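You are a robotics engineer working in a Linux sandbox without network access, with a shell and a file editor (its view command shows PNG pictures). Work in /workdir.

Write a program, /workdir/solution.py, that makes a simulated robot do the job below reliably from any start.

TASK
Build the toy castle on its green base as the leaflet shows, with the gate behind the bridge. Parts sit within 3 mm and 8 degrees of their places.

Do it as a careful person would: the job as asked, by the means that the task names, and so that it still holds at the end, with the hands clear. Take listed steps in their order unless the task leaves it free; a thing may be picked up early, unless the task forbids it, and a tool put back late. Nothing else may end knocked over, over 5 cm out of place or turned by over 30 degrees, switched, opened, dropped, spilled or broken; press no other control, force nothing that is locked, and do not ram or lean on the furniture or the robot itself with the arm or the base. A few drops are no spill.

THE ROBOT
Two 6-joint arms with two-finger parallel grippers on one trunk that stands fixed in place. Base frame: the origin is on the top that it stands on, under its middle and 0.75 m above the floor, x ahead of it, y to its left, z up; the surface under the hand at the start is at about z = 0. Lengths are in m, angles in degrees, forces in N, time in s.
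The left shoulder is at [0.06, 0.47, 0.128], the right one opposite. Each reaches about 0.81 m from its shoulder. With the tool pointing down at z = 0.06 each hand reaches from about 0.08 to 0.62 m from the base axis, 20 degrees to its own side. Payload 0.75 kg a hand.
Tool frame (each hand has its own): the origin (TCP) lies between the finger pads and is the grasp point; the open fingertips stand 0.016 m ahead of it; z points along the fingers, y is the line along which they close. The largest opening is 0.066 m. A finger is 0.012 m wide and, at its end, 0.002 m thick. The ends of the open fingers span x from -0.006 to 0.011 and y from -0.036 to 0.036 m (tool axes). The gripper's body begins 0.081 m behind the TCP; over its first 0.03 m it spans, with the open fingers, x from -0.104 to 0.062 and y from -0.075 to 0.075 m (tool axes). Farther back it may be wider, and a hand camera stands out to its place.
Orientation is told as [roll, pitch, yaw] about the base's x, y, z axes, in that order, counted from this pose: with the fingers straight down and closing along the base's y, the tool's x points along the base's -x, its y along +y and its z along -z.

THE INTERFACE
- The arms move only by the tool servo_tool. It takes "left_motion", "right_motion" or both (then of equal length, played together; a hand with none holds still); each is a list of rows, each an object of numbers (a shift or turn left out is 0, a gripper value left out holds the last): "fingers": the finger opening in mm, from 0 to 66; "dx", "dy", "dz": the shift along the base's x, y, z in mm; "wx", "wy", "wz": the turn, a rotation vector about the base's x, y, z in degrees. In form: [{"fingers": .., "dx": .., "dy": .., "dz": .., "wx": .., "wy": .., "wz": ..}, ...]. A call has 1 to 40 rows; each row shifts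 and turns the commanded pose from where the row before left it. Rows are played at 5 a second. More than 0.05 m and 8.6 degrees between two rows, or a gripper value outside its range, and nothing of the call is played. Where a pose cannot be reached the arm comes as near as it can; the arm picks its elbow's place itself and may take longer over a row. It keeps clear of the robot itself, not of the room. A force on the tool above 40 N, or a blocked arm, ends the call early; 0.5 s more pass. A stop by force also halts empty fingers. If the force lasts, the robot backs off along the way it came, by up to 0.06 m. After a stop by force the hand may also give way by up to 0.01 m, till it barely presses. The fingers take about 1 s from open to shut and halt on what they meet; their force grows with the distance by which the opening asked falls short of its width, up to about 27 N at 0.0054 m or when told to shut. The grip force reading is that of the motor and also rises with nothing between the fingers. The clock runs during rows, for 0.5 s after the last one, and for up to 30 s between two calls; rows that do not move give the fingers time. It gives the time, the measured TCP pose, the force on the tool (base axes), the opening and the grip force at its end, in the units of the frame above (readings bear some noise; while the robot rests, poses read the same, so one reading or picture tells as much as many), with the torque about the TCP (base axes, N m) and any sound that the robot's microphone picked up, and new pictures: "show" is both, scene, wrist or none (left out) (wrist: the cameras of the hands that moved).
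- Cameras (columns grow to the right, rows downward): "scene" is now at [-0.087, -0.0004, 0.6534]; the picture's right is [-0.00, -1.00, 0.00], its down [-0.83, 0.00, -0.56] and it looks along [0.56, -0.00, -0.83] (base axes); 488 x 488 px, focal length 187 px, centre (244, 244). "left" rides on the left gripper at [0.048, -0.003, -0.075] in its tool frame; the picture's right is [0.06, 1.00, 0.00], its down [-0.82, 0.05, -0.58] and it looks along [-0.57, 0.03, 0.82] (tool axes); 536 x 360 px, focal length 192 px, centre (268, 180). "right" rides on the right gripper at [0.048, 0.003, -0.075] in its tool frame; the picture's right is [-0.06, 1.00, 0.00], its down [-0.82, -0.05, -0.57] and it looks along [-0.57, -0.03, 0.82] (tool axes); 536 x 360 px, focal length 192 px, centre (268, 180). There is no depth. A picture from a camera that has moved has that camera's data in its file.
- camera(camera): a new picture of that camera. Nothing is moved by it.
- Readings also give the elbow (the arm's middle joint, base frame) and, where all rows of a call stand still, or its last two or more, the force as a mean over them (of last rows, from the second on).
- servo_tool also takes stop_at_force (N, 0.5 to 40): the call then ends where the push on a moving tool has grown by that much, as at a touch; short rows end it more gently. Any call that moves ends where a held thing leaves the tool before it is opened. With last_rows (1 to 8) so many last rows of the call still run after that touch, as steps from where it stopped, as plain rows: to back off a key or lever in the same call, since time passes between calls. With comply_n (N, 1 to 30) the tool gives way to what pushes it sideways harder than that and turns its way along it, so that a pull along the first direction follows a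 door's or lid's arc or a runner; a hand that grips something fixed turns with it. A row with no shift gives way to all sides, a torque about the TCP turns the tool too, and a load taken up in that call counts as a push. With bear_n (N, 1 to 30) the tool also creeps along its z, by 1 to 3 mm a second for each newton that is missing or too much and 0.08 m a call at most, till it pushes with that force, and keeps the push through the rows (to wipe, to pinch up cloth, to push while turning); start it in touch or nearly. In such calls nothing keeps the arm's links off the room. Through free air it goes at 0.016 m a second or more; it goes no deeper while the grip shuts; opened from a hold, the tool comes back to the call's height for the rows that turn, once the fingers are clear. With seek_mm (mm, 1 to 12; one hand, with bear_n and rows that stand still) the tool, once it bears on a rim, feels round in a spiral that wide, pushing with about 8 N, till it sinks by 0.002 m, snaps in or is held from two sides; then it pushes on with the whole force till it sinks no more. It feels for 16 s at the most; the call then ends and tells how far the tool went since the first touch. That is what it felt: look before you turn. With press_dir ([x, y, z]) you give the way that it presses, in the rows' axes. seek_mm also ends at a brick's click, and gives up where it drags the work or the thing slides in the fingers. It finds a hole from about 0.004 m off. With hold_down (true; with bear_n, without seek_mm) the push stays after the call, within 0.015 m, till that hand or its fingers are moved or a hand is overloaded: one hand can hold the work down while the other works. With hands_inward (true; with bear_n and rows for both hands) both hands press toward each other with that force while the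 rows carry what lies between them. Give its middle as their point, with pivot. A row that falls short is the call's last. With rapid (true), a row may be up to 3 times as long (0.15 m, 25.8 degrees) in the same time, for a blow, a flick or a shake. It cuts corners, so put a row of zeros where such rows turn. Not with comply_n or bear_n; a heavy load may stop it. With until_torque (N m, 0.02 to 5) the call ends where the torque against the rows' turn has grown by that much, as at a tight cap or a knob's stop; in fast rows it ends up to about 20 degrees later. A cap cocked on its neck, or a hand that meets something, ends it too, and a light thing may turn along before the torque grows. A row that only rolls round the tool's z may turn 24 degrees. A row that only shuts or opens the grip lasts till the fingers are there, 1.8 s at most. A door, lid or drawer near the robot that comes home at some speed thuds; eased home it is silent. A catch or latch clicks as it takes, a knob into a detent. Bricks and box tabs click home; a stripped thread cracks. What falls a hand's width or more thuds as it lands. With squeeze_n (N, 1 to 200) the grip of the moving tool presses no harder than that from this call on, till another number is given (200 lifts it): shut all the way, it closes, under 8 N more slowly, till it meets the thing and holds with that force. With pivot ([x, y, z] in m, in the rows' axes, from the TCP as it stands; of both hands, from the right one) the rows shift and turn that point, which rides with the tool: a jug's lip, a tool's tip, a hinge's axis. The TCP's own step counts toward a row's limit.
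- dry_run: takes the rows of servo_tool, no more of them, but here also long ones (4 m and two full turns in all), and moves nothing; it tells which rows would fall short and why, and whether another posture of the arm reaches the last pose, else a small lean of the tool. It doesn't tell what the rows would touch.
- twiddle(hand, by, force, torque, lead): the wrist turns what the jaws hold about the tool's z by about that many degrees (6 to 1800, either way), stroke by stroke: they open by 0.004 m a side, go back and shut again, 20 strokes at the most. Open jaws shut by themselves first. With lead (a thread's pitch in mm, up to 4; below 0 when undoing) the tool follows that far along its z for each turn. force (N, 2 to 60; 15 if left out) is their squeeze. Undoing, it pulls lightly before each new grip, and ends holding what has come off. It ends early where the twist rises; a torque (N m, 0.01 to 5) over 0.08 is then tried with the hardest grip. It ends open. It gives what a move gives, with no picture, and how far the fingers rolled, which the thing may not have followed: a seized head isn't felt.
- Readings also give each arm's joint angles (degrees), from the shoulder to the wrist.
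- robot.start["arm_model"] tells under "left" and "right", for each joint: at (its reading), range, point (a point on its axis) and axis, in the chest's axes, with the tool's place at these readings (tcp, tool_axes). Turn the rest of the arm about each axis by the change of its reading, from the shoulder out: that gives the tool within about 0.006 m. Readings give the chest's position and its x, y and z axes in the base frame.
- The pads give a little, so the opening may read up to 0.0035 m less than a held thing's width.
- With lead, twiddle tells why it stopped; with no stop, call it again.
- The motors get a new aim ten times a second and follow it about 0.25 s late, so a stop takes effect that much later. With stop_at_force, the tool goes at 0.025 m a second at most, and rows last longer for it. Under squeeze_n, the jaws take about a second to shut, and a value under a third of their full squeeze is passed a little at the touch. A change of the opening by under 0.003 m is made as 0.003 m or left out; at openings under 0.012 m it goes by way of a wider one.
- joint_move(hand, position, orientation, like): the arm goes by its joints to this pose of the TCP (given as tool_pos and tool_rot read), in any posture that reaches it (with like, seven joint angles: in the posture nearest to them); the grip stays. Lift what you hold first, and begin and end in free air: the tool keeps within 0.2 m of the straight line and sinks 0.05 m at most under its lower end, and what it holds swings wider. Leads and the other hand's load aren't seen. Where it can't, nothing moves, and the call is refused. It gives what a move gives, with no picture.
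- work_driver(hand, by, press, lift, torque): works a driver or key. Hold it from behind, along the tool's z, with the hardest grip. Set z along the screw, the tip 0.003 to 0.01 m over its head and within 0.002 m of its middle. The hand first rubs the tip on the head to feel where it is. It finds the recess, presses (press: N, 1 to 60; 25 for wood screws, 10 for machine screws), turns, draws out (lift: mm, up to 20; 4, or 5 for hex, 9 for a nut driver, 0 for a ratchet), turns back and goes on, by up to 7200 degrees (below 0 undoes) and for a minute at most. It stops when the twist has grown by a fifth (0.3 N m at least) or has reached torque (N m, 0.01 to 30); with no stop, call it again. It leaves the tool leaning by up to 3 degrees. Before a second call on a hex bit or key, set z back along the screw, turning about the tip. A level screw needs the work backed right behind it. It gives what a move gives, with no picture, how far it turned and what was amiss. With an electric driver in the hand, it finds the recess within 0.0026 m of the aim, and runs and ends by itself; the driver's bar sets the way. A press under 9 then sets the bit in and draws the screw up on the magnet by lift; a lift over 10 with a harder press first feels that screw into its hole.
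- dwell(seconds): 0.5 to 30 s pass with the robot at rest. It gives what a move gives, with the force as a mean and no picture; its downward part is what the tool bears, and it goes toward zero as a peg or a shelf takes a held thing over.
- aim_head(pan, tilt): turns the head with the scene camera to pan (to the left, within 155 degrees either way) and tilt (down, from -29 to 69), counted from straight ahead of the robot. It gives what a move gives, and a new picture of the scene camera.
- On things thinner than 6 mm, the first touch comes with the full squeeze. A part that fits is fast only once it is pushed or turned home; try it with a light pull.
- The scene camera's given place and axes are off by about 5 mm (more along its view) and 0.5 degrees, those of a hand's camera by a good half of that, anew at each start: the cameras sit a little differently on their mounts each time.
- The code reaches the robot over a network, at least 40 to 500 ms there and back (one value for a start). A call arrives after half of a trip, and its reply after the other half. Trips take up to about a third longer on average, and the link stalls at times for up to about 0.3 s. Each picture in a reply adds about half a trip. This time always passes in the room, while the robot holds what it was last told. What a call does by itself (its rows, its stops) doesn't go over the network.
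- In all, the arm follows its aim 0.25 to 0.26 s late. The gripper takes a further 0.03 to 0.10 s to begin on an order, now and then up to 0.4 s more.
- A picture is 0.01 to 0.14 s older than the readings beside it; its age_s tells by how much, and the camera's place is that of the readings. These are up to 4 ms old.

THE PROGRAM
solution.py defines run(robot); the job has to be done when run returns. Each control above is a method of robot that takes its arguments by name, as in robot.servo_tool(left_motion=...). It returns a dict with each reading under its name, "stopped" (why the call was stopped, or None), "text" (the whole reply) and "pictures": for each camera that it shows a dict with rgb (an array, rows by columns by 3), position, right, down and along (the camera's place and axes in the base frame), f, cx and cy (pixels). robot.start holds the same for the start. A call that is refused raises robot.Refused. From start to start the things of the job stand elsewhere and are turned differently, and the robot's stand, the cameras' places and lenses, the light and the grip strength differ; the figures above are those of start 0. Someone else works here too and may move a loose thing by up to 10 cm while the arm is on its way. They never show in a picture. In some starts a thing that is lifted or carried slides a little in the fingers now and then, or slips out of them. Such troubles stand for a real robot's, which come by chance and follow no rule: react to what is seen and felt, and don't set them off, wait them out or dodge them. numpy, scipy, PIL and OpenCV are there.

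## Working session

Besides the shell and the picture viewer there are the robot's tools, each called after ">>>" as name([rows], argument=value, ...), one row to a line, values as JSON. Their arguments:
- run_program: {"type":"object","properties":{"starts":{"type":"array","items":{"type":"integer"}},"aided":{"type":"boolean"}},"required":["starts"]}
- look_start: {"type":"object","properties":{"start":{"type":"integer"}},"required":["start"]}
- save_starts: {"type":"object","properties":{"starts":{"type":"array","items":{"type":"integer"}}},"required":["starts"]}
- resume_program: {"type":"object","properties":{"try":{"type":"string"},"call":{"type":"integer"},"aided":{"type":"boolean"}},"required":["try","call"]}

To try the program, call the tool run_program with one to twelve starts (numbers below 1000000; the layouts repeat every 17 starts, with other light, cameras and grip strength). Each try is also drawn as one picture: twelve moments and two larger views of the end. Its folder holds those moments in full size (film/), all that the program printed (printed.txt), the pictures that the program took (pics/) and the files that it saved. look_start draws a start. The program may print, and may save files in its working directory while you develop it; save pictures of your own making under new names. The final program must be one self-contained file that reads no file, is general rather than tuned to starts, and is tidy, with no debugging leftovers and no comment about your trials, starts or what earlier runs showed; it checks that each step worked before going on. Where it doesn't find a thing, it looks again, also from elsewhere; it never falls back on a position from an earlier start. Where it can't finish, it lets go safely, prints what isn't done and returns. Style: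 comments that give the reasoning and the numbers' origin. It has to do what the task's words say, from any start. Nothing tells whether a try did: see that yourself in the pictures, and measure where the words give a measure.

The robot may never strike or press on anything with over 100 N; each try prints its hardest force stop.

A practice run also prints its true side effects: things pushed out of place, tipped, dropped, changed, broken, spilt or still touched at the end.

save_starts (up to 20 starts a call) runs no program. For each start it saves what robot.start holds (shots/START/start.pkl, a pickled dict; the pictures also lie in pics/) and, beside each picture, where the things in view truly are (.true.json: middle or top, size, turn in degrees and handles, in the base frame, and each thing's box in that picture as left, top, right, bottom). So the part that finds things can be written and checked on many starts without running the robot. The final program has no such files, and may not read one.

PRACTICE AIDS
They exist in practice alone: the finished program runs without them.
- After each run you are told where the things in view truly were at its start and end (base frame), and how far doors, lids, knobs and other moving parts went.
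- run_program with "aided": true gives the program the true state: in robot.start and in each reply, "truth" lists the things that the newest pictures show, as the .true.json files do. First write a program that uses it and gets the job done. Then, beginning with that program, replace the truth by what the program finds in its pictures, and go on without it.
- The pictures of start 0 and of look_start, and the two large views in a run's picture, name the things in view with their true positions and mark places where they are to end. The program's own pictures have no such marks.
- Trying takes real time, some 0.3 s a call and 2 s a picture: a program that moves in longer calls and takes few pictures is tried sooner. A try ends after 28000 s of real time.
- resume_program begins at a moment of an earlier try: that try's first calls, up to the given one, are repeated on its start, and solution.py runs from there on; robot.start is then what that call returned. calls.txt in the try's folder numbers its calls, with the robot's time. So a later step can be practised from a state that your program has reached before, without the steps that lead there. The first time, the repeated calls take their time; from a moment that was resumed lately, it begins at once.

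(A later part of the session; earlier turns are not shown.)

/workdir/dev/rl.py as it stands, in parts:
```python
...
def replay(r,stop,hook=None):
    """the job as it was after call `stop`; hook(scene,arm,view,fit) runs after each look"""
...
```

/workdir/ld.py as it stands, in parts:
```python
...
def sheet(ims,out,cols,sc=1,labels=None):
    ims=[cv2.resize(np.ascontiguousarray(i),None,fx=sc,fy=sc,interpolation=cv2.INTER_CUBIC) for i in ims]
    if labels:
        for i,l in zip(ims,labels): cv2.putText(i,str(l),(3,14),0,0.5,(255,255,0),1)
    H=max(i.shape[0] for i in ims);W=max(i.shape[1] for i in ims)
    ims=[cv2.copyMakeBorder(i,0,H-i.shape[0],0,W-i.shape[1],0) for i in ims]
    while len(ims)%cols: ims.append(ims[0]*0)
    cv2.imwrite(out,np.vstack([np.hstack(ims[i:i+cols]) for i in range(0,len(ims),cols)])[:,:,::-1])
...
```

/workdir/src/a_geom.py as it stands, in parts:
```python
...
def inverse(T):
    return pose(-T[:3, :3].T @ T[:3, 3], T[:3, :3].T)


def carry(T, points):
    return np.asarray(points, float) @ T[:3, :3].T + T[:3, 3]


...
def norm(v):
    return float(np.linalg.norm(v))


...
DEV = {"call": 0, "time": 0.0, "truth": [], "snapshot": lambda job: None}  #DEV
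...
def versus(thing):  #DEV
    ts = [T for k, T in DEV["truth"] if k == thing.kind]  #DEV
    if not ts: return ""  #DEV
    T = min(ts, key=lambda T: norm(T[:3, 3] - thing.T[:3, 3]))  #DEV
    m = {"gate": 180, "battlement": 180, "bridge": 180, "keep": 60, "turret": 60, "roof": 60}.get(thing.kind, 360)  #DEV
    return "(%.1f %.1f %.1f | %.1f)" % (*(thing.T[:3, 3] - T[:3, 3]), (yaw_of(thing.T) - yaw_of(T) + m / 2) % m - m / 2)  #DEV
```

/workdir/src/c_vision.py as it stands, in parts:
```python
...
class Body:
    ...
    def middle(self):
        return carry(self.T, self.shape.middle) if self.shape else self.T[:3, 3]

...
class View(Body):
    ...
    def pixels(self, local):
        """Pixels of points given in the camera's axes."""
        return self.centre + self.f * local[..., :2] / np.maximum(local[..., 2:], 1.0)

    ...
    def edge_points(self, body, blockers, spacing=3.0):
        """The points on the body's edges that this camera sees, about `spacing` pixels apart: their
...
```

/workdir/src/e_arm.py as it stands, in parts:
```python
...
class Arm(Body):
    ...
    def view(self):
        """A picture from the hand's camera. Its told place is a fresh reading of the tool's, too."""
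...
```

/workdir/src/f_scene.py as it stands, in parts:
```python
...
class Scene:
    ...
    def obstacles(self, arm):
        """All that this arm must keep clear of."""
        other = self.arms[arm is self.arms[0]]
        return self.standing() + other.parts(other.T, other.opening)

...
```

```bash
cd /workdir && cat src/e_arm.py; sed -n 1,232p src/d_search.py
```

```text
from d_search import *  #DEV


# ---------------------------------------------------------------------------------------------
# An arm: its kinematics, what its readings get wrong, and how it trails its command.
# ---------------------------------------------------------------------------------------------

class Trouble(Exception):
    """A step has not worked. The job goes on from what is then seen."""


# The links are those of robot.start["arm_model"]: waist, shoulder, elbow and a three-axis wrist.
# The ranges stop short of the joints' own, of the straight elbow and of the straight wrist.
AXES = np.eye(3)[[2, 1, 1, 2, 1, 2]]
LENGTHS = (0.0, 305.94, 300.0, 0.0, 0.0, 200.0)
RANGES = np.array([(-135, 135), (-88, 79), (14, 161), (-170, 170), (12, 123), (-171, 171)])
DOWN = np.diag([-1.0, 1.0, -1.0])
WIDEST = 66.0

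# The true hand differs from the read one by four sets of six numbers, which are learnt from the
# pictures: the arm's mounting, its joints' zeros, the tool's seat, and a rest that changes from
# posture to posture. These are their sizes, as found by fitting them to many views of the base.
FLAWS = np.array([8, 8, 3, 0.5, 0.5, 1, 0.1, 0.5, 0.5, 3, 2, 3,
                  0.6, 0.6, 0.8, 0.3, 0.3, 0.1, 0.6, 0.6, 0.6, 0.1, 0.1, 0.1])

# Without load, a joint follows once its command leads by this many degrees (stepped to and fro).
PLAY = np.array([0.13, 0.3, 0.05, 0.13, 0.15, 0.1])


def camera_pose(picture):
    axes = Rotation.from_matrix(np.c_[picture["right"], picture["down"], picture["along"]])
    return pose(1000 * np.array(picture["position"]), axes.as_matrix())


def fingers_at(T, opening, shapes=FINGERS, parent=None):
    return [Body(T @ pose((0, side * opening / 2, 0)), shape, parent) for side, shape in shapes.items()]


class Arm(Body):
    """T is where the hand is believed to be truly; q are the joint angles as they are read."""

    def __init__(self, robot, side):
        super().__init__(np.eye(4), GRIPPER)
        self.robot, self.side, self.sign = robot, side, 1 if side == "left" else -1
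        self.shoulder = np.array([60.0, 470.0 * self.sign, 128.0])
        self.flaws, self.doubt = np.zeros(24), np.diag(FLAWS ** 2)
        self.held = None
        self.command = self.reading(robot.start)
        self.q, self.drag = self.solve(self.command), np.zeros((2, 6))
        self.note(robot.start)
        self.told_mount = inverse(self.command) @ camera_pose(robot.start["pictures"][side])
        self.mount = self.find_mount(robot.start["pictures"][side])

    def links(self, q):
        """Poses at the ends of the six links; the last is the tool's."""
        T, ends = pose(self.shoulder), []
        for angle, axis, length in zip(q, AXES, LENGTHS):
            R = turn(angle * axis)
            T = T @ pose(length * R[:, 2], R)
            ends.append(T)
        return ends

    def solve(self, T):
        """Joint angles for a read pose, elbow up. Beyond the reach the elbow comes out straight."""
        x, y, z = T[:3, 3] - LENGTHS[5] * T[:3, 2] - self.shoulder
        upper, lower = LENGTHS[1:3]
        waist = np.arctan2(y, x)
        elbow = np.arccos(np.clip((x * x + y * y + z * z - upper ** 2 - lower ** 2) / (2 * upper * lower), -1, 1))
        shoulder = np.arctan2(np.hypot(x, y), z) - np.arctan2(lower * np.sin(elbow), upper + lower * np.cos(elbow))
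        M = (turn(0, 0, np.degrees(waist)) @ turn(0, np.degrees(shoulder + elbow), 0)).T @ T[:3, :3]
        return np.degrees([waist, shoulder, elbow, np.arctan2(M[1, 2], M[0, 2]),
                           np.arccos(np.clip(M[2, 2], -1, 1)), np.arctan2(M[2, 1], -M[2, 0])])

    def truly(self, q):
        mount, zeros, tool, rest = self.flaws.reshape(4, 6)
        T = nudge(mount, self.shoulder) @ self.links(q + zeros)[-1] @ as_pose(tool)
        return nudge(rest, T[:3, 3]) @ T

    def joints_for(self, T):
        mount, zeros, tool, rest = self.flaws.reshape(4, 6)
        T = nudge(-rest, T[:3, 3]) @ T
        return self.solve(inverse(nudge(mount, self.shoulder)) @ T @ inverse(as_pose(tool))) - zeros

    @staticmethod
    def spare(q):
        """Degrees by which the joints are within their ranges."""
        return min((q - RANGES[:, 0]).min(), (RANGES[:, 1] - q).min())

    def leverage(self):
        """How the hand's pose changes with each of the flaws."""
        def turns(axes, points):
            return np.vstack([np.radians(np.cross(axes, self.T[:3, 3] - points)).T, axes.T])

        starts = [pose(self.shoulder), *self.links(self.q + self.flaws[6:12])[:-1]]
        axes = np.array([T[:3, :3] @ axis for T, axis in zip(starts, AXES)])
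        return np.hstack([np.eye(6, 3), turns(np.eye(3), self.shoulder), turns(axes, np.array(starts)[:, :3, 3]),
                          block_diag(self.T[:3, :3], self.T[:3, :3]), np.eye(6)])

    def pose_doubt(self):
        J = self.leverage()
        return J @ self.doubt @ J.T

    def learn(self, doubt):
        """A picture has moved T, and leaves this doubt in it: a Kalman step for the flaws."""
        before = self.pose_doubt()
        gain = self.doubt @ self.leverage().T @ np.linalg.inv(before)
        self.flaws = self.flaws + gain @ offset(self.truly(self.q), self.T)
        self.flaws[18:] += offset(self.truly(self.q), self.T)
        self.doubt = self.doubt - gain @ (before - doubt) @ gain.T + np.diag((0.03 * FLAWS) ** 2)

    def reading(self, reply):
        turned = Rotation.from_euler("xyz", reply[f"{self.side}_tool_rot"], degrees=True)
        return pose(1000 * np.array(reply[f"{self.side}_tool_pos"]), turned.as_matrix() @ DOWN)

    def note(self, reply):
        self.opening = 1000 * reply[f"{self.side}_grip_width"]
        self.squeeze = reply[f"{self.side}_gripper_force"]
        self.told_joints = reply[f"{self.side}_joint angles"]
        self.arrive(self.reading(reply))

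    def arrive(self, read):
        """Take a new reading. The rest of the error is forgotten over some 40 degrees of travel."""
        q = self.solve(read)
        kept = np.r_[np.ones(18), np.full(6, np.exp(-norm(q - self.q) / 40))]
        self.flaws = self.flaws * kept
        self.doubt = self.doubt * np.outer(kept, kept) + np.diag((1 - kept ** 2) * FLAWS ** 2)
        T = self.truly(q)
        if self.held:
            self.held.T = T @ inverse(self.T) @ self.held.T
        self.q, self.T = q, T

    def find_mount(self, picture):
        """The camera's true place on the hand, from where it sees the fingers. It starts from the
        drawing's place (the mean of the told ones), which is off by 2 to 3 mm along each axis."""
        along = unit(np.array([-0.5735, 0.0343 * self.sign, 0.8184]))
        down = unit(np.cross(along, [0.0597 * self.sign, 0.9982, 0]))
        view = View(picture, pose((47.5, -3 * self.sign, -75.6), np.c_[np.cross(down, along), down, along]))
        fingers = fingers_at(np.eye(4), self.opening, FINGER_EDGES)
        steps = grid(span(8, 1), span(8, 1), span(9, 1.5), [0], [0], [0])
        view.T = inverse(likely_steps(view, fingers, (), steps, np.zeros(3))[0]) @ view.T
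        fit = Fit([view], fingers, {view: (3, 3, 3, 0.25, 0.25, 0.25)})
        trace("mount", self.side, view.T[:3, 3], [round(fit.quality(f), 2) for f in fingers])  #DEV
        return view.T

    def view(self):
        """A picture from the hand's camera. Its told place is a fresh reading of the tool's, too."""
        picture = self.robot.camera(camera=self.side)["pictures"][self.side]
        self.arrive(camera_pose(picture) @ inverse(self.told_mount))
        view = View(picture, self.T @ self.mount, self)
        view.hidden |= view.cover(fingers_at(self.T, self.opening), 3)
        view.hidden[-8:] = True  # the gripper's body may show there
        return view

    def parts(self, T, opening):
        """Gripper, fingers and forearm, with the tool at this pose."""
        forearm = self.links(self.joints_for(T) + self.flaws[6:12])[2]
        return [Body(T, GRIPPER), *fingers_at(T, opening), Body(forearm, FOREARM)]

    def foot(self):
        return Body(nudge(self.flaws[:6], self.shoulder) @ pose(self.shoulder * [1, 1, 0]), PEDESTAL)

    def own_gap(self, T, opening):
        """The hand's clearance to its foot as the robot reckons it, which is by the readings."""
        read, foot = self.links(self.joints_for(T))[-1], Body(pose(self.shoulder * [1, 1, 0]), PEDESTAL)
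        return min(map(foot.gap, [Body(read, GRIPPER), *fingers_at(read, opening)]))

    def play(self, rows, **options):
        """Play rows. A stop or a row that falls short leaves the command somewhere else."""
        for first in range(0, len(rows), 40):
            reply = self.robot.servo_tool(**{f"{self.side}_motion": rows[first:first + 40]}, **options)
            self.note(reply)
            if reply["stopped"]:
                self.command = self.reading(reply)
                raise Trouble(reply["stopped"])
            if "out of reach" in reply["text"]:
                self.anchor()
                raise Trouble(f"the {self.side} arm has fallen short")

    def can_play(self, rows):
        return "short" not in self.robot.dry_run(**{f"{self.side}_motion": rows})["text"]

    def can_reach(self, poses):
        """Whether the robot, which keeps clear of itself, would let the hand go through these poses."""
        aims = [*np.linspace(self.q, self.joints_for(poses[0]), 12), *map(self.joints_for, poses)]
        return self.can_play(self.rows_to(aims, split=False)[0])

    def rows_to(self, aims, split=True):
        """Rows that lead the command through these joint angles, split to keep within a row's limits."""
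        rows, command = [], self.command
        for aim in aims:
            step = offset(command, self.links(aim)[-1])
            count = int(max(norm(step[:3]) / 45, norm(step[3:]) / 8)) * split + 1
            rows += [dict(zip(("dx", "dy", "dz", "wx", "wy", "wz"), (step / count).tolist()))] * count
            command = self.links(aim)[-1]
        return rows, command

    def leads(self, q):
        """What a joint's command must be ahead of it to turn it back, to rest it and to turn it on.
        Shoulder and elbow sag under the links' weight, and their friction grows with that load
        (fitted to readings); `drag` is what this robot has been found to need beyond that."""
        upper, lower = np.sin(np.radians([q[1], q[1] + q[2]]))
        sag = -np.array([0, 0.93 * upper + 0.55 * lower, 0.72 * lower, 0, 0, 0])
        back, on = sag + np.outer([-1, 1], PLAY + 0.5 * np.abs(sag)) + self.drag
        return np.array([back, (back + on) / 2, on])

    def follow(self, path, free=True):
        """Move through these true poses, one to a row. Each joint's command leads it on its way and
        is centred at the end, so that the arm does not creep on. In free air, half of what a joint
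        then lacks is added to its lead; the rest may be the aims' scatter of about 0.1 degrees."""
        aims, mark, ways = [], self.q, np.zeros(6, int)
        for q in map(self.joints_for, path):
            if self.spare(q) < min(0, self.spare(self.q)) - 1.5:
                raise Trouble(f"the {self.side} arm cannot reach that far")
            moved = np.abs(q - mark) > 0.03
            ways, mark = np.where(moved, np.sign(q - mark).astype(int), ways), np.where(moved, q, mark)
            aims.append(q + self.leads(q)[ways + 1, range(6)])
        rows, command = self.rows_to([*aims, aims[-1], aims[-1], q + self.leads(q)[1]])
        if len(path) > 4 and not self.can_play(rows[:40]):
            raise Trouble(f"the {self.side} arm would meet the robot")
        self.command = command
        self.play(rows)
        if np.abs(q - self.q).max() > 8:
            raise Trouble(f"the {self.side} arm is not where it was sent")
        if free:
            self.drag = np.clip(self.drag + (0.3 + 0.2 * np.outer([-1, 1], ways)) * (q - self.q), -1.5, 1.5)

    def glide(self, goal, step=20.0, free=True):
        """Straight to the goal, at `step` mm a row."""
        way = offset(self.T, goal)
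        count = int(max(norm(way[:3]), 4 * norm(way[3:])) / step) + 1
        self.follow([between(self.T, goal, (k + 1) / count) for k in range(count)], free)

    def miss(self, goal, point=TIP):
        """How far a point that rides on the tool is from where it should be. Height matters less."""
        error = (carry(goal, point) - carry(self.T, point)) * [1, 1, 0.5]
        return np.hypot(norm(error), 0.7 * norm(offset(self.T, goal)[3:]))

    def settle(self, goal, tolerance, point=TIP):
        for _ in range(6):
            if self.miss(goal, point) < tolerance:
                break
            self.glide(goal, 10)
            trace("   settle", offset(self.T, goal), "drag", *self.drag, level=2)  #DEV

    def anchor(self):
        """Rows are steps from a command that is not told. A move by joints sets it outright. A nearly
        straight elbow could flip over on its way, so that is bent to 20 degrees, with the hand kept level."""
        bend = max(0, 20 - self.q[2]) * np.array([0, -0.6, 1, 0, -0.4, 0])
        command = self.links(self.q + bend + self.leads(self.q)[1])[-1]
        like = self.told_joints + np.insert(bend, 2, 0)
        angles = Rotation.from_matrix(command[:3, :3] @ DOWN).as_euler("xyz", degrees=True)
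        with contextlib.suppress(self.robot.Refused):  # the leads then have more to learn
            self.note(self.robot.joint_move(hand=self.side, position=(command[:3, 3] / 1000).tolist(),
                                            orientation=angles.tolist(), like=like.tolist()))
            self.command = command

    def set_fingers(self, opening, **options):
        self.play([{"fingers": float(min(opening, WIDEST))}, {"dx": 0.0}, {"dx": 0.0}], **options)
from c_vision import *  #DEV


# ---------------------------------------------------------------------------------------------
# Finding things whose place is not known.
# ---------------------------------------------------------------------------------------------

CELL = 55.0  # within this width a thing shows nearly the same edges
SPOTS = grid(span(CELL / 2, 5), span(CELL / 2, 5), [0]).astype(np.float32)
STANDING = (3, 3, 0.05, 0.05, 0.05, 4)  # doubts in the pose of a thing that stands on a level top
LYING = (3, 3, 2, 4, 4, 4)


def twins(kind):
    return [pose(yaw=yaw) for yaw in range(0, 360, REPEAT[kind])]


def upright(kind):
    """Poses to try for a standing thing. Which of its six corners is which is settled afterwards."""
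    if kind == "leaflet":
        return [pose(yaw=yaw) for yaw in span(18, 3)]
    whole, step = {"base": (60, 4), "tower": (60, 10), "flag": (360, 20)}.get(kind, (REPEAT[kind], 10))
    return [pose(yaw=yaw) for yaw in range(0, whole, step)]


def tipping(kind, T):
    """The tilt at which a part that rests at T would fall over. The weight of a hollow part may be
    centred up to a fifth of its height above its shape's middle, so there are several answers."""
    shape = SHAPES[kind]
    corners, rise = carry(T, shape.corners), np.ptp(shape.corners[:, 2]) / 5 * (kind in HOLLOW)
    middles = carry(T, shape.inside.mean(0) + np.outer(np.linspace(0, rise, 5), UP))
    foot = ConvexHull(corners[corners[:, 2] < 0.3, :2]).equations
    return np.degrees(np.arctan2(-(middles[:, :2] @ foot[:, :2].T + foot[:, 2]).max(1), middles[:, 2]))


def righting(up):
    """The shortest turn that makes this direction point up."""
    axis = np.cross(up, UP) if up[2] > -0.999 else np.eye(3)[0]
    return unit(axis) * np.degrees(np.arccos(np.clip(up[2], -1, 1)))


@functools.cache
def rests(kind, repeats=True):
    """The ways in which a part can rest on the table, upright first: on each side of its hull
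    where it is not about to tip. Without `repeats`, those that look alike are given once."""
    middle, found = SHAPES[kind].inside.mean(0), [np.eye(4)]
    for plane in sorted(Solid(SHAPES[kind].corners).planes, key=lambda p: -(p[:3] @ middle + p[3])):
        R = turn(righting(-plane[:3]))
        T = pose(-(plane[:3] @ middle + plane[3]) * UP - R @ middle, R)
        alike = [known @ twin for known in found for twin in twins(kind)[:1 if repeats else None]]
        if all(T[2, :3] @ known[2, :3] < 0.97 for known in alike) and tipping(kind, T).max() > 3:
            found.append(T)
    return found


def settled(kind, T, floor=0.0):
    """Where a part comes to rest that is left at T: it tips onto the nearest of its sides."""
    rest = max(rests(kind), key=lambda rest: rest[2, :3] @ T[2, :3])
    corners = carry(T, SHAPES[kind].corners)
    T = nudge(np.r_[0, 0, 0, righting(T[:3, :3] @ rest[2, :3])], corners[corners[:, 2].argmin()]) @ T
    return shifted(T, (floor - Body(T, SHAPES[kind]).lowest()) * UP)


def is_resting(thing):
    """Whether it is flat on the table, and does not lean on anything."""
    return norm(offset(thing.T, settled(thing.kind, thing.T))) < 1


def is_standing(thing):
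    return lean_of(thing.T) < 1 and abs(thing.T[2, 3]) < 1


def toppled(kind):
    return [pose(yaw=yaw) @ rest for rest in rests(kind, False)[1:] for yaw in range(0, 360, 12)]


def cells(xs, ys, z=0.0):
    return grid(np.arange(xs[0], xs[1] + 1, CELL), np.arange(ys[0], ys[1] + 1, CELL), [z])


def score_cell(kind, cell, postures, view, taken):
    """The best spot in this cell for each posture, by colour and by edges: (score, pose)."""
    shape, far = SHAPES[kind], norm(view.T[:3, 3] - cell)

    def tint(points):
        row, column, usable = view.locate(points)
        usable &= ~taken[row, column]
        return (view.tint_map(kind)[row, column] * usable).sum(-1, float) / (usable.sum(-1) + 0.2 * points.shape[-2])

    if tint((cell + SPOTS[::2, None] + np.outer([4, 20, 45], UP))[:, :, None]).max() < 0.3:
        return []
    found = []
    for posture in postures:
        body = Body(shifted(posture, cell), shape)
        tints = tint(carry(body.T, shape.inside[:24]) + SPOTS[:, None])
        good = np.flatnonzero(tints > 0.35)
        if len(good):
            ids, _, normals, _ = view.edge_points(body, (), 4.0)
            points = carry(inverse(view.T) @ body.T, shape.points[ids]).astype(np.float32)
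            blur = 3 if far > 350 else 5 if far > 190 else 9  # about what 5 mm look like from there
            values, row, column, usable = view.edge_values(points + (SPOTS[good] @ view.T[:3, :3])[:, None], normals, blur)
            usable &= ~taken[row, column]
            scores = (values * usable).sum(1) / (usable.sum(1) + 15) * np.sqrt(tints[good])
            found.append((scores.max(), shifted(body.T, SPOTS[good[scores.argmax()]])))
    return found


def face(thing, views, others, doubt, reaches=(2.5, 2)):
    """Little tells which way round a tower, the base or the flag is, so each picture has a vote."""
    start, tries, rolls = thing.T, [], is_resting(thing) and not is_standing(thing)
    for k in range(len(thing.votes)):
        thing.T = start @ pose(yaw=360 * k / len(thing.votes))
        if rolls:  # a tower lies higher on its ribs than on its side
            thing.T = shifted(thing.T, -thing.lowest() * UP)
        thing.votes[k] += Fit(views, [thing], {thing: doubt}, others, reaches).evidence(thing)
        tries.append(thing.T)
    best = thing.votes.argmax()
    thing.T, thing.votes = tries[best], np.roll(thing.votes, -best)


def tint_of(thing, view, others):
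    """How well the colours suit a thing at its pose."""
    points = carry(thing.T, thing.shape.inside[:150])
    row, column, usable = view.locate(points)
    for other in others:
        if other is not thing and other.shape is not SHAPES["base"]:  # things may lie on the base
            usable &= other.meets(view.T[:3, 3], points - view.T[:3, 3]) == 1
    return view.tint_map(thing.kind)[row[usable], column[usable]].sum(dtype=float) / max(usable.sum(), 1)


def levelled(thing, views, others):
    """A fallen part and its fit: flat on the table, unless the pictures clearly say otherwise."""
    level = copy.copy(thing)
    level.T = settled(thing.kind, thing.T)
    fit = Fit(views, [thing], {thing: LYING}, others, (2,))
    level_fit = Fit(views, [level], {level: STANDING}, others)
    if norm(offset(thing.T, level.T)) < 4 or level_fit.evidence(level) > 0.85 * fit.evidence(thing):
        return level, level_fit
    return thing, fit


def search(kind, count, view, where, postures, others, doubt=STANDING):
    """Things of this kind in the cells `where`, apart from the known `others`: (merit, thing).
    A thing that the picture's border cuts is easily mistaken, so it is left to another picture."""
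    taken = view.cover([body for body in others if body.shape is not SHAPES["base"]], 1)
    guesses = [guess for cell in where for guess in score_cell(kind, cell, postures, view, taken)]
    guesses = sorted((guess for guess in guesses if guess[0] > 0.2), key=lambda guess: -guess[0])[:300]
    guesses = [(score, T) for score, T in guesses if view.share(Body(T, SHAPES[kind])) > 0.7]
    marks = np.array([[*carry(T, SHAPES[kind].middle), *(25 * T[:3, 2])] for _, T in guesses])
    found = []
    for k in peaks(marks, [score for score, _ in guesses], 10, 2 * count + 4):
        thing = Thing(kind, guesses[k][1])
        fit = Fit([view], [thing], {thing: doubt}, others, (6, 4, 2.5, 2))
        if kind in FACINGS and fit.quality(thing) > 0.35:
            face(thing, [view], others, doubt)
            fit = Fit([view], [thing], {thing: doubt}, others, (3, 2))
        if doubt is not STANDING and fit.quality(thing) > 0.5:
            thing, fit = levelled(thing, [view], others)
        tint = tint_of(thing, view, others)
        trace("   cand", kind, round(guesses[k][0], 2), thing.T[:3, 3].round(), round(yaw_of(thing.T)), round(lean_of(thing.T)), f"q {fit.quality(thing):.2f} seen {fit.seen(thing):.0f} tint {tint:.2f}", level=3)  #DEV
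        if fit.quality(thing) > 0.57 and fit.shows(thing) and tint > 0.55:
            found.append((fit.evidence(thing) * tint, thing))
    return sorted(found, key=lambda pair: -pair[0])


def first_met(bodies, eye, rays):
    return np.min([body.meets(eye, rays) for body in bodies], 0)


class Witness:
    """Tells for many poses at once how well a part there would suit a picture. The known `others`
    may hide it, and edges that they account for do not speak for it."""

    def __init__(self, view, kind, others):
        self.view, self.kind = copy.copy(view), kind
        pixels = grid(*(range(0, size, 2) for size in view.hidden.shape))[:, ::-1]
        rays = np.c_[(pixels - view.centre) / view.f, np.ones(len(pixels))] @ view.T[:3, :3].T
        self.depth = 1000 * first_met(others, view.T[:3, 3], 1000 * rays).reshape(len(view.hidden) // 2, -1)
        known = np.zeros(view.hidden.shape, np.uint8)
        for body in others:
            known[view.index(view.edge_points(body, others, 1.0)[1])[:2]] = 1
        new = cv2.dilate(known, np.ones((3, 3), np.uint8))[..., None] == 0
        self.view.slopes, self.view.maps = [slope * new for slope in view.slopes], {}

    def evidence(self, turns, shifts, blur):
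        """The length of the edges that are found, less a quarter of all that should be in sight."""
        view, shape = self.view, SHAPES[self.kind]
        turns = (turns.transpose(0, 2, 1) @ view.T[:3, :3]).astype(np.float32)
        shifts = carry(inverse(view.T), shifts)[:, None].astype(np.float32)
        inside = shape.inside[:30] @ turns + shifts
        row, column, usable = view.index(view.pixels(inside))
        usable &= inside[..., 2] < self.depth[row // 2, column // 2]
        tint = (view.tint_map(self.kind)[row, column] * usable).sum(1, float) / (usable.sum(1) + 1)
        some = np.linspace(0, len(shape.points) - 1, 130).astype(int)
        local, steps, *sides = (vectors[some].astype(np.float32) @ turns
                                for vectors in (shape.points, shape.steps, shape.left, shape.right))
        local += shifts
        left, right = ((local * side).sum(2) < 0 for side in sides)
        along = view.pixels(local + steps) - view.pixels(local)
        values, row, column, usable = view.edge_values(local, along[..., ::-1] * [-1, 1], blur)
        usable &= np.where(shape.soft[some], left ^ right, left | right)
        usable &= local[..., 2] < self.depth[row // 2, column // 2] + 3
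        return ((values * tint[:, None] - 0.25) * usable * np.linalg.norm(along, axis=2)).sum(1)


def rummage(kind, views, centre, reach, others):
    """Likely poses within `reach` of the centre for a part that may lean on others, turned any way.
    Poses are drawn at random and let down onto what is known; the best are varied, ever less."""
    shape, chance, count = SHAPES[kind], np.random.default_rng(0), 5000
    witnesses = [Witness(view, kind, others) for view in views]
    xs, eye = span(reach + 100, 3), np.r_[centre[:2], 1e5]
    heights = eye[2] * (1 - first_met(others, eye, grid(xs, xs, [-eye[2]]))).reshape(len(xs), -1)
    heights = cv2.erode(heights, np.ones((3, 3), np.uint8))  # so that it can sink in beside a wall
    skin = np.vstack([shape.corners[::2], shape.skin[::6]]) - shape.middle
    postures = [T[:3, :3] for T in rests(kind) + 3 * [np.eye(4)]]
    turns = np.array([turn(0, 0, chance.uniform(0, 360)) @ postures[k % len(postures)] for k in range(count)])
    turns = np.vstack([turns, Rotation.random(2 * count, chance).as_matrix()])
    spots = chance.uniform(-reach, reach, (len(turns), 2))
    for size, blur in zip((14, 12, 10, 8, 6, 5, 4, 3, 2, 0), (13, 13, 9, 9, 9, 5, 5, 5, 3, 3)):  # mm, pixels
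        points = skin @ turns.transpose(0, 2, 1)
        i, j = np.clip((points[..., :2] + spots[:, None] - xs[0]) / 3 + 0.5, 0, len(xs) - 1).astype(int).T
        middles = np.c_[centre[:2] + spots, (heights[i, j].T - points[..., 2]).max(1)]
        shifts = middles - turns @ shape.middle
        scores = np.concatenate([sum(witness.evidence(turns[batch], shifts[batch], blur) for witness in witnesses)
                                 for batch in np.array_split(np.arange(len(turns)), 6)])
        best = peaks(np.c_[middles, shape.radius * turns[..., 2], 20 * turns[..., 0]], scores, size + 14, 5 * size + 6)
        trace("   rumm", size, blur, scores[best[:5]], middles[best[0]], turns[best[0], :, 2], level=3)  #DEV
        parents = np.r_[best, chance.choice(best, count)]
        scatter = np.vstack([np.zeros((len(best), 5)), chance.normal(0, size, (count, 5))])
        turns = Rotation.from_rotvec(scatter[:, 2:] / shape.radius).as_matrix() @ turns[parents]
        spots = spots[parents] + scatter[:, :2]
    return [pose(shifts[k], turns[n]) for n, k in enumerate(best)]
```

```bash
cd /workdir && awk '$1>=512 && $1<=570' runs/030_start23/trace.txt | cut -c1-230 | head -70; ls runs/030_start23/snaps | tr '\n' ' '; cat dev/rl.py; cat dev/v1.py dev/v2.py
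```

```text
 513  819.1  look left moved [ 0.17  0.12 -0.06 -0.01  0.    0.02] base:0.92/434(-13.5 -9.3 0.0 | 0.4) towe:0.85/292 towe:0.58/105 towe:0.78/159 turr:0.89/605 turr:0.89/335(-13.4 -9.6 -0.2 | 0.7) keep:0.78/200 turr:0.74/252 batt:0
 513  819.1   sits turret [-0.12  0.53  0.08  0.05  0.01  0.23] (-13.4 -9.6 -0.2 | 0.7) (-13.5 -9.3 0.0 | 0.4)
 516  821.7 MOVE flag lean 0>0 start pitch [15.  0.] w 14.5 left direct cost 2.0 from [436.31 315.47  -0.  ] to [341.07   6.84 139.92] pitch [15.06 -0.01] grip cost 0
 521  829.8  look left moved [ 0.18  0.01  0.23  0.08  0.04 -0.03] base:0.78/106(-13.5 -9.8 0.0 | 0.4) towe:0.80/130 turr:0.79/205 keep:0.57/94 flag:0.74/145
 521  829.8   tint 0.920966796875 miss 3.7182582929469303 opening 46.6
 522  832.0    settle [ 1.45  0.33  1.12 -0.15 -0.07 -0.07] drag [ 0.01 -0.05 -0.06 -0.21  0.32  0.09] [ 0.09  0.01  0.08 -0.14  0.    0.03]
 525  834.8  look left moved [-0.09 -0.87 -0.2  -0.06  0.1   0.01] base:0.95/127(-13.4 -8.6 0.0 | 0.4) towe:0.84/206 turr:0.92/163 flag:0.85/374
 525  834.8   tint 0.841248779296875 miss 2.2624794341656056 opening 46.6
 526  837.0    settle [ 1.33  0.55 -0.17  0.18 -0.09 -0.  ] drag [ 0.01  0.03 -0.09 -0.13  0.32  0.02] [ 0.1   0.02 -0.04 -0.06  0.    0.02]
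 527  838.6    settle [ 1.14  0.54  1.13 -0.   -0.2   0.32] drag [ 0.03  0.02 -0.13 -0.12  0.3  -0.11] [ 0.12 -0.03 -0.05 -0.03 -0.02 -0.01]
 528  840.2    settle [-2.13 -1.51 -0.82 -0.16  0.16 -0.47] drag [ 0.02 -0.    0.01 -0.15  0.3   0.13] [ 0.04 -0.04 -0.02 -0.17 -0.02  0.04]
 529  841.8    settle [-1.45  0.2  -1.15  0.06  0.2   0.13] drag [-0.   -0.01  0.04 -0.14  0.27  0.12] [ 0.04 -0.04  0.12 -0.17 -0.05 -0.03]
 530  843.3    settle [ 1.24 -0.06  0.83  0.   -0.3   0.05] drag [-0.   -0.03  0.03 -0.12  0.19  0.09] [ 0.04 -0.05  0.07 -0.15 -0.07 -0.04]
 531  844.9    settle [-1.36  0.7  -0.95  0.16  0.21  0.12] drag [-0.   -0.05  0.15 -0.11  0.18 -0.02] [ 0.03 -0.06  0.09 -0.08 -0.07 -0.06]
 531  844.9  grasp error [-1.36  0.7  -0.95  0.16  0.21  0.12] (-14.1 -10.2 -0.0 | 1.9)
 532  847.1  closed 13.899999999999999 14.5 20.6
 536  854.5   SLID flag [-0.32  2.78 -1.42  6.04  0.18  2.61]
 536  854.5  look left moved [ 0.53  1.24  0.05  0.02  0.01 -0.01] base:0.92/547(-13.3 -8.7 0.0 | 0.4) towe:0.83/301 turr:0.86/417 turr:1.00/75 keep:0.68/301 turr:0.69/147 batt:0.89/179 gate:0.86/229 brid:0.87/270 batt:0.75/80 fla
 536  854.5  hover error [  2.04  -5.99 -15.01  -5.57  -0.26  -2.54]
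 537  857.2    settle [ 1.57 -1.19 -0.28  0.09  0.09 -0.19] drag [-0.04  0.29 -0.15 -0.13  0.42 -0.04] [ 0.06  0.26 -0.4  -0.06 -0.03  0.01]
 538  857.2   SLID flag [ 0.2  -1.95 -2.12 -3.09 -0.25  1.64]
 538  857.2  look left moved [ 0.17  0.11 -0.08 -0.03 -0.02  0.03] base:0.94/499(-13.2 -8.7 0.0 | 0.5) towe:0.75/355 turr:0.91/605 keep:0.77/410 turr:0.85/157 batt:0.89/196 gate:0.88/286 brid:0.85/270 batt:0.81/103 flag*:0.73/240(
 538  857.2  hover error [ 1.75 -0.27  1.7   3.37  0.44 -2.01]
 539  859.7    settle [ 1.44  0.12  0.18 -0.12  0.13 -0.07] drag [ 0.06  0.31 -0.32 -0.16  0.44 -0.02] [ 0.08  0.36 -0.44 -0.17  0.06  0.14]
 540  861.2    settle [ 1.04  1.31 -0.64 -0.13  0.04  0.17] drag [ 0.09  0.29 -0.08 -0.22  0.41 -0.01] [ 0.19  0.25 -0.39 -0.19 -0.11  0.19]
 541  862.9    settle [ 0.05  0.06  0.25  0.27 -0.1   0.19] drag [ 0.08  0.34 -0.11 -0.06  0.54 -0.04] [ 0.13  0.27 -0.53 -0.16 -0.09  0.02]
 542  862.9   SLID flag [ 0.02 -0.19 -0.51  1.02 -0.12  4.94]
 542  862.9  look left moved [-0.01  0.37  0.13 -0.    0.01 -0.03] base:0.94/537(-13.1 -8.7 0.0 | 0.5) towe:0.83/373 turr:0.90/556 turr:0.95/85 keep:0.75/354 turr:0.69/150 batt:0.81/208 gate:0.83/290 brid:0.87/280 batt:0.82/108 fl
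 542  862.9  hover error [ 0.85 -1.21  0.71 -1.06  0.06 -5.07]
 543  865.6    settle [ 0.78 -0.51  1.51 -0.24 -0.38 -0.03] drag [ 0.07  0.33 -0.16  0.01  0.52 -0.03] [ 0.12  0.22 -0.53 -0.14 -0.2   0.05]
 544  867.2    settle [-0.41 -0.92  1.04 -0.29 -0.08 -0.12] drag [ 0.06  0.29 -0.16 -0.    0.44 -0.02] [ 0.1   0.21 -0.54 -0.21 -0.21  0.11]
 545  868.8    settle [-0.12 -0.16 -3.25 -0.05  0.07  0.13] drag [ 0.06  0.27  0.05 -0.04  0.1  -0.02] [ 0.1   0.2  -0.32 -0.21 -0.28  0.12]
 546  870.4    settle [-0.53  0.67 -0.94  0.16  0.12 -0.02] drag [ 0.06  0.24  0.07 -0.04  0.11 -0.02] [ 0.1   0.2  -0.21 -0.21 -0.28  0.12]
 547  871.9    settle [-0.03  0.38 -1.16  0.15  0.03  0.11] drag [ 0.05  0.24  0.09 -0.02  0.09 -0.05] [ 0.1   0.2  -0.11 -0.19 -0.3   0.09]
 548  871.9  look left moved [ 0.06 -0.16  0.04  0.01 -0.01 -0.  ] base:0.94/490(-13.2 -8.8 0.0 | 0.5) towe:0.77/250 turr:0.90/716 turr:0.98/83 keep:0.77/387 turr:0.70/131 batt:0.88/185 gate:0.80/297 brid:0.91/254 batt:0.91/93 fla
 548  871.9  hover error [ 0.57 -0.67 -1.4   0.82 -0.1  -2.57]
 549  874.4    settle [-1.36  1.1   0.67  0.08 -0.06 -0.03] drag [ 0.01  0.2   0.35 -0.01  0.08 -0.05] [ 0.09  0.   -0.06 -0.14 -0.35  0.08]
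 550  876.0    settle [-1.25  0.62  2.88 -0.14 -0.11 -0.21] drag [-0.01  0.01  0.36 -0.01  0.14 -0.01] [ 0.09 -0.04  0.   -0.15 -0.34  0.12]
 551  877.6    settle [-0.55  0.13  1.18  0.11  0.04  0.13] drag [-0.05 -0.01  0.34  0.03  0.17 -0.04] [ 0.08 -0.04 -0.09 -0.14 -0.2  -0.02]
 551  877.6  entry error [-0.56  0.18  1.18  0.11  0.04  0.13] aside [0. 0. 0.]
 552  879.8  down to 0 left [ 0.66  0.09 -2.6   0.27  0.28  0.07]
 553  879.8  look left moved [ 0.22 -0.    0.09 -0.03  0.1  -0.  ] base:0.96/425(-13.5 -9.0 0.0 | 0.5) towe:0.71/285 turr:0.91/856 turr:0.93/134 keep:0.75/455 turr:0.68/70 batt:0.87/245 gate:0.80/334 brid:0.89/242 batt:0.90/109 fl
 553  879.8  is at 0 [-0.47  1.61  2.53 -0.75 -0.2  -1.26]
 557  884.8  look left moved [-0.31  0.3  -0.3   0.01 -0.05  0.05] base:0.89/478(-13.3 -8.8 0.0 | 0.5) towe:0.86/211 turr:0.85/362 turr:0.92/103 keep:0.73/309 turr:0.70/166 flag:0.83/146(-12.8 -9.8 -0.1 | 12.3) batt:0.76/231 gate:
 557  884.8   sits flag [ 0.8   0.02 -0.02  0.07  0.01 -1.15] (-12.8 -9.8 -0.1 | 12.3) (-13.3 -8.8 0.0 | 0.5)
 563  895.3 MOVE roof lean 0>0 start pitch [30.   -0.01] w 45 right direct cost 2.2 from [ 341.63 -344.39   -0.  ] to [298.86  81.41 118.73] pitch [29.95  0.04] grip cost 0
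 568  904.3  look right moved [ 0.65 -2.67 -0.14 -0.08 -0.21 -0.04] keep:0.53/83 turr:0.72/134 flag:0.62/38 roof:0.76/205 roof:0.63/468
 568  904.3   tint 0.8747607421875 miss 2.428622151384282 opening 65.9
 569  906.8    settle [ 0.3   0.41  2.84  0.12 -0.3  -0.21] drag [ 0.   -0.17  0.17  0.06  0.29 -0.09] [-0.01 -0.07 -0.01  0.24  0.11  0.11]
0051.pkl 0081.pkl 0112.pkl 0139.pkl 0174.pkl 0223.pkl 0248.pkl 0321.pkl 0354.pkl 0386.pkl 0419.pkl 0451.pkl 0483.pkl 0513.pkl 0557.pkl 0600.pkl 0630.pkl 0660.pkl """run logs and offline replay"""
import sys; sys.path.insert(0,'/workdir/dev')
import pickle,cv2,glob,os,numpy as np,functools
def rundir(r): return glob.glob(f'/workdir/runs/{r}*' if isinstance(r,str) else f'/workdir/runs/{int(r):03d}_*')[0]
@functools.cache
def rlog(r): return pickle.load(open(rundir(r)+'/log.pkl','rb'))
@functools.cache
def picmap(r):
    fs=[f for f in sorted(glob.glob(rundir(r)+'/pics/*.png'),key=lambda f:int(os.path.basename(f).split('_')[0]))]
    ns=[n for n,(name,kw,rep) in enumerate(rlog(r)) if n and isinstance(rep,dict) and rep['pictures']]
    return dict(zip(ns[::-1],fs[::-1]))
def first(r):
    t=open(rundir(r)+'/trace.txt').readline().split()[0]; return int(t) if rlog(r)[0][2]['time_s']>1 else 0
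def rgb(r,n): return cv2.imread(picmap(r)[n-first(r)])[:,:,::-1].copy()
class Done(BaseException): pass
class Replay:
    """returns the logged replies from call n on"""
    class Refused(Exception): pass
    def __init__(s,r,n=None,stop=10**9):
        s.r,s.L,s.k0=r,rlog(r),first(r); s.n=s.k0 if n is None else n; s.start=s.L[0][2]; s.stop=stop
    def __getattr__(s,name):
        def call(**kw):
            import off
            if s.n>=s.stop or s.n+1-s.k0>=len(s.L): raise Done('end')
            nm,k,rep=s.L[s.n+1-s.k0]
            if nm!=name: raise Done(f'diverged at {s.n+1}: {name} vs {nm}')
            s.n+=1; off.DEV['call']=s.n
            if isinstance(rep,str): raise s.Refused(rep)
            rep=dict(rep); rep['pictures']={c:{**p,'rgb':rgb(s.r,s.n)} for c,p in rep['pictures'].items()}
            if 'truth' in rep and name=='camera': off.DEV['truth']=[off.truth_pose(t) for t in rep['truth'] if t['name'] in off.KIND]
            return rep
        return call
def replay(r,stop,hook=None):
    """the job as it was after call `stop`; hook(scene,arm,view,fit) runs after each look"""
    import off
    snaps=[f for f in sorted(glob.glob(rundir(r)+'/snaps/*.pkl')) if int(f[-8:-4])<stop]
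    old=off.Scene.look
    def look(self,arm,*a,**k):
        out=old(self,arm,*a,**k)
        if hook: hook(self,arm,*out)
        return out
    off.Scene.look=look
    drops={int(l.split()[0]) for l in open(rundir(r)+'/trace.txt') if 'TEST DROP' in l}; plain=off.Arm.play
    def play(self,rows,**k):
        if off.DEV['call']+1 in drops:
            plain(self,rows[:1]); plain(self,rows[:1]); raise off.Trouble('test drop')
        plain(self,rows,**k)
    off.Arm.play=play
    try:
        if snaps:
            R=Replay(r,int(snaps[-1][-8:-4]),stop); job=off.restore(snaps[-1],R); job.build(False)
        else:
            R=Replay(r,None,stop); job=off.Job(R); job.build()
    except Done as e: print(e)
    except off.Trouble as e: print('Trouble',e)
    finally: off.Scene.look=old; off.Arm.play=plain
    return job
"""overlays of the looks at some calls: v1.py RUN call call ..."""
from off import *
from rl import *
r=sys.argv[1]; calls=list(map(int,sys.argv[2:])); ims=[]
os.environ['TRACE']='0'
def hook(S,arm,view,q):
    if DEV['call'] in calls and DEV['call'] not in seen:
        seen.add(DEV['call']); ims.append(overlay(view,[S.base,*S.parts],sc=int(os.environ.get('SC',2)) )); cv2.putText(ims[-1].copy(),str(DEV['call']),(5,20),0,0.7,(255,0,0),2)
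seen=set()
for c in calls:
    if c not in seen: replay(r,c+1,hook)
ims=[cv2.resize(np.ascontiguousarray(i),None,fx=0.75,fy=0.75,interpolation=cv2.INTER_AREA) for i in ims]
ld.sheet(ims,'/workdir/tmp/a.png',2)
"""raw crops round a point: v2.py RUN x y z half call call ..."""
from off import *
from rl import *
r=sys.argv[1]; p=np.array(list(map(float,sys.argv[2:5]))); h=int(sys.argv[5]); ims=[]
for c in map(int,sys.argv[6:]):
    pic=list(rlog(r)[c][2]['pictures'].values())[0]; im=rgb(r,c); T=camera_pose(pic); l=carry(inverse(T),p); u,v=(np.array([pic['cx'],pic['cy']])+pic['f']*l[:2]/l[2]).astype(int)
    hh=int(h*pic['f']/l[2]); im=np.pad(im,((300,300),(300,300),(0,0)))[v+300-hh:v+300+hh,u+300-hh:u+300+hh]
    im=(255*(im/255)**0.7).astype('u1'); im=cv2.resize(im,(400,400),interpolation=cv2.INTER_CUBIC)[::-1,::-1].copy(); cv2.putText(im,str(c),(5,20),0,0.7,(255,0,0),2); ims.append(im)
ld.sheet(ims,'/workdir/tmp/a.png',4)
```

```bash
cd /workdir/dev && cat off.py | head -60; cat > v3.py <<'EOF'
"""zoomed overlays of a kind at some calls: v3.py RUN kind half call call ..."""
from off import *
from rl import *
r=sys.argv[1]; kind=sys.argv[2]; h=int(sys.argv[3]); calls=list(map(int,sys.argv[4:])); ims=[]
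os.environ['TRACE']='0'
def hook(S,arm,view,q):
    if DEV['call'] in calls and DEV['call'] not in seen:
        seen.add(DEV['call'])
        part=min((p for p in S.parts if p.kind==kind),key=lambda p:norm(p.middle()-view.T[:3,3]))
        l=carry(inverse(view.T),part.middle()); u,v=view.pixels(l); hh=int(h*view.f/l[2]); u,v=int(u),int(v)
        raw=np.pad(view.rgb,((300,300),(300,300),(0,0)))[v+300-hh:v+300+hh,u+300-hh:u+300+hh]
        im=cv2.resize((255*(raw/255)**0.7).astype('u1'),(450,450),interpolation=cv2.INTER_CUBIC); sc=450/(2*hh)
        ids,px,nn,ln=view.edge_points(part,[part,*S.obstacles(arm)],1.0)
        for p in px: cv2.circle(im,(int((p[0]-u+hh+0.5)*sc),int((p[1]-v+hh+0.5)*sc)),1,(0,255,0),-1)
        im=im[::-1,::-1].copy(); cv2.putText(im,f"{DEV['call']} {q.get(part,0):.2f} {versus(part)}",(5,20),0,0.55,(0,0,255),2); ims.append(im)
seen=set()
for c in calls:
    if c not in seen: replay(r,c+1,hook)
ld.sheet(ims,'/workdir/tmp/a.png',3)
EOF
timeout 500 python v3.py 030_start23 flag 50 525 536 542 553 557 582 2>&1 | tail -5
```

```text
"""offline helpers"""
import sys,os,glob,json,pickle,time
sys.path[:0]=['/workdir/src','/workdir']
os.environ.setdefault('TRACE','1')
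import importlib
for m in sorted(glob.glob('/workdir/src/*.py')): last=importlib.import_module(os.path.basename(m)[:-3])
globals().update({k:v for k,v in vars(last).items() if not k.startswith('__')})
import ld

def truth_pose(t):
    k=KIND[t['name']]; c=np.array(t['centre'])*1000; y=t['yaw']
    off={'tower':(3.5,1.5,0),'flag':(9.5,0,0)}.get(k,(0,0,0)); p=c-turn(0,0,y)@off; p[2]=t['foot_top_z'][0]*1000
    return k,pose(p,yaw=y+{'base':90,'tower':30,'turret':90,'keep':90,'bridge':90}.get(k,0))
def start_truth(s):
    tr={}
    for f in glob.glob(f'/workdir/shots/{s%17}/pics/*.true.json'):
        t=json.load(open(f)); t=t if isinstance(t,list) else t['things']
        for x in t: tr[(x['name'],tuple(x['centre'][:2]))]=x
    return list(tr.values())
def truth_things(tr): return [Thing(*truth_pose(t)) for t in tr if t['name'] in KIND]
def start_of(s): return pickle.load(open(f'/workdir/shots/{s}/start.pkl','rb'))
def overlay(view,bodies,sc=2,flip=True,blockers=None):
    im=view.rgb.copy(); im[view.hidden]=im[view.hidden]*0.7+[0,0,50]
    im=cv2.resize((255*(im.clip(0,255)/255)**0.7).astype('u1'),None,fx=sc,fy=sc,interpolation=cv2.INTER_CUBIC)
    for b in bodies:
        for p in view.edge_points(b,blockers or bodies,3.0)[1]:
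            x,y=((p+0.5)*sc-0.5).round().astype(int); im[y:y+1+(sc>2),x:x+1+(sc>2)]=(0,255,255) if b.parent is None or not isinstance(b.parent,Arm) else (255,255,0)
    return im[::-1,::-1] if flip else im
def wrapd(a,m): return (a+m/2)%m-m/2
end
end
end
end
end
```

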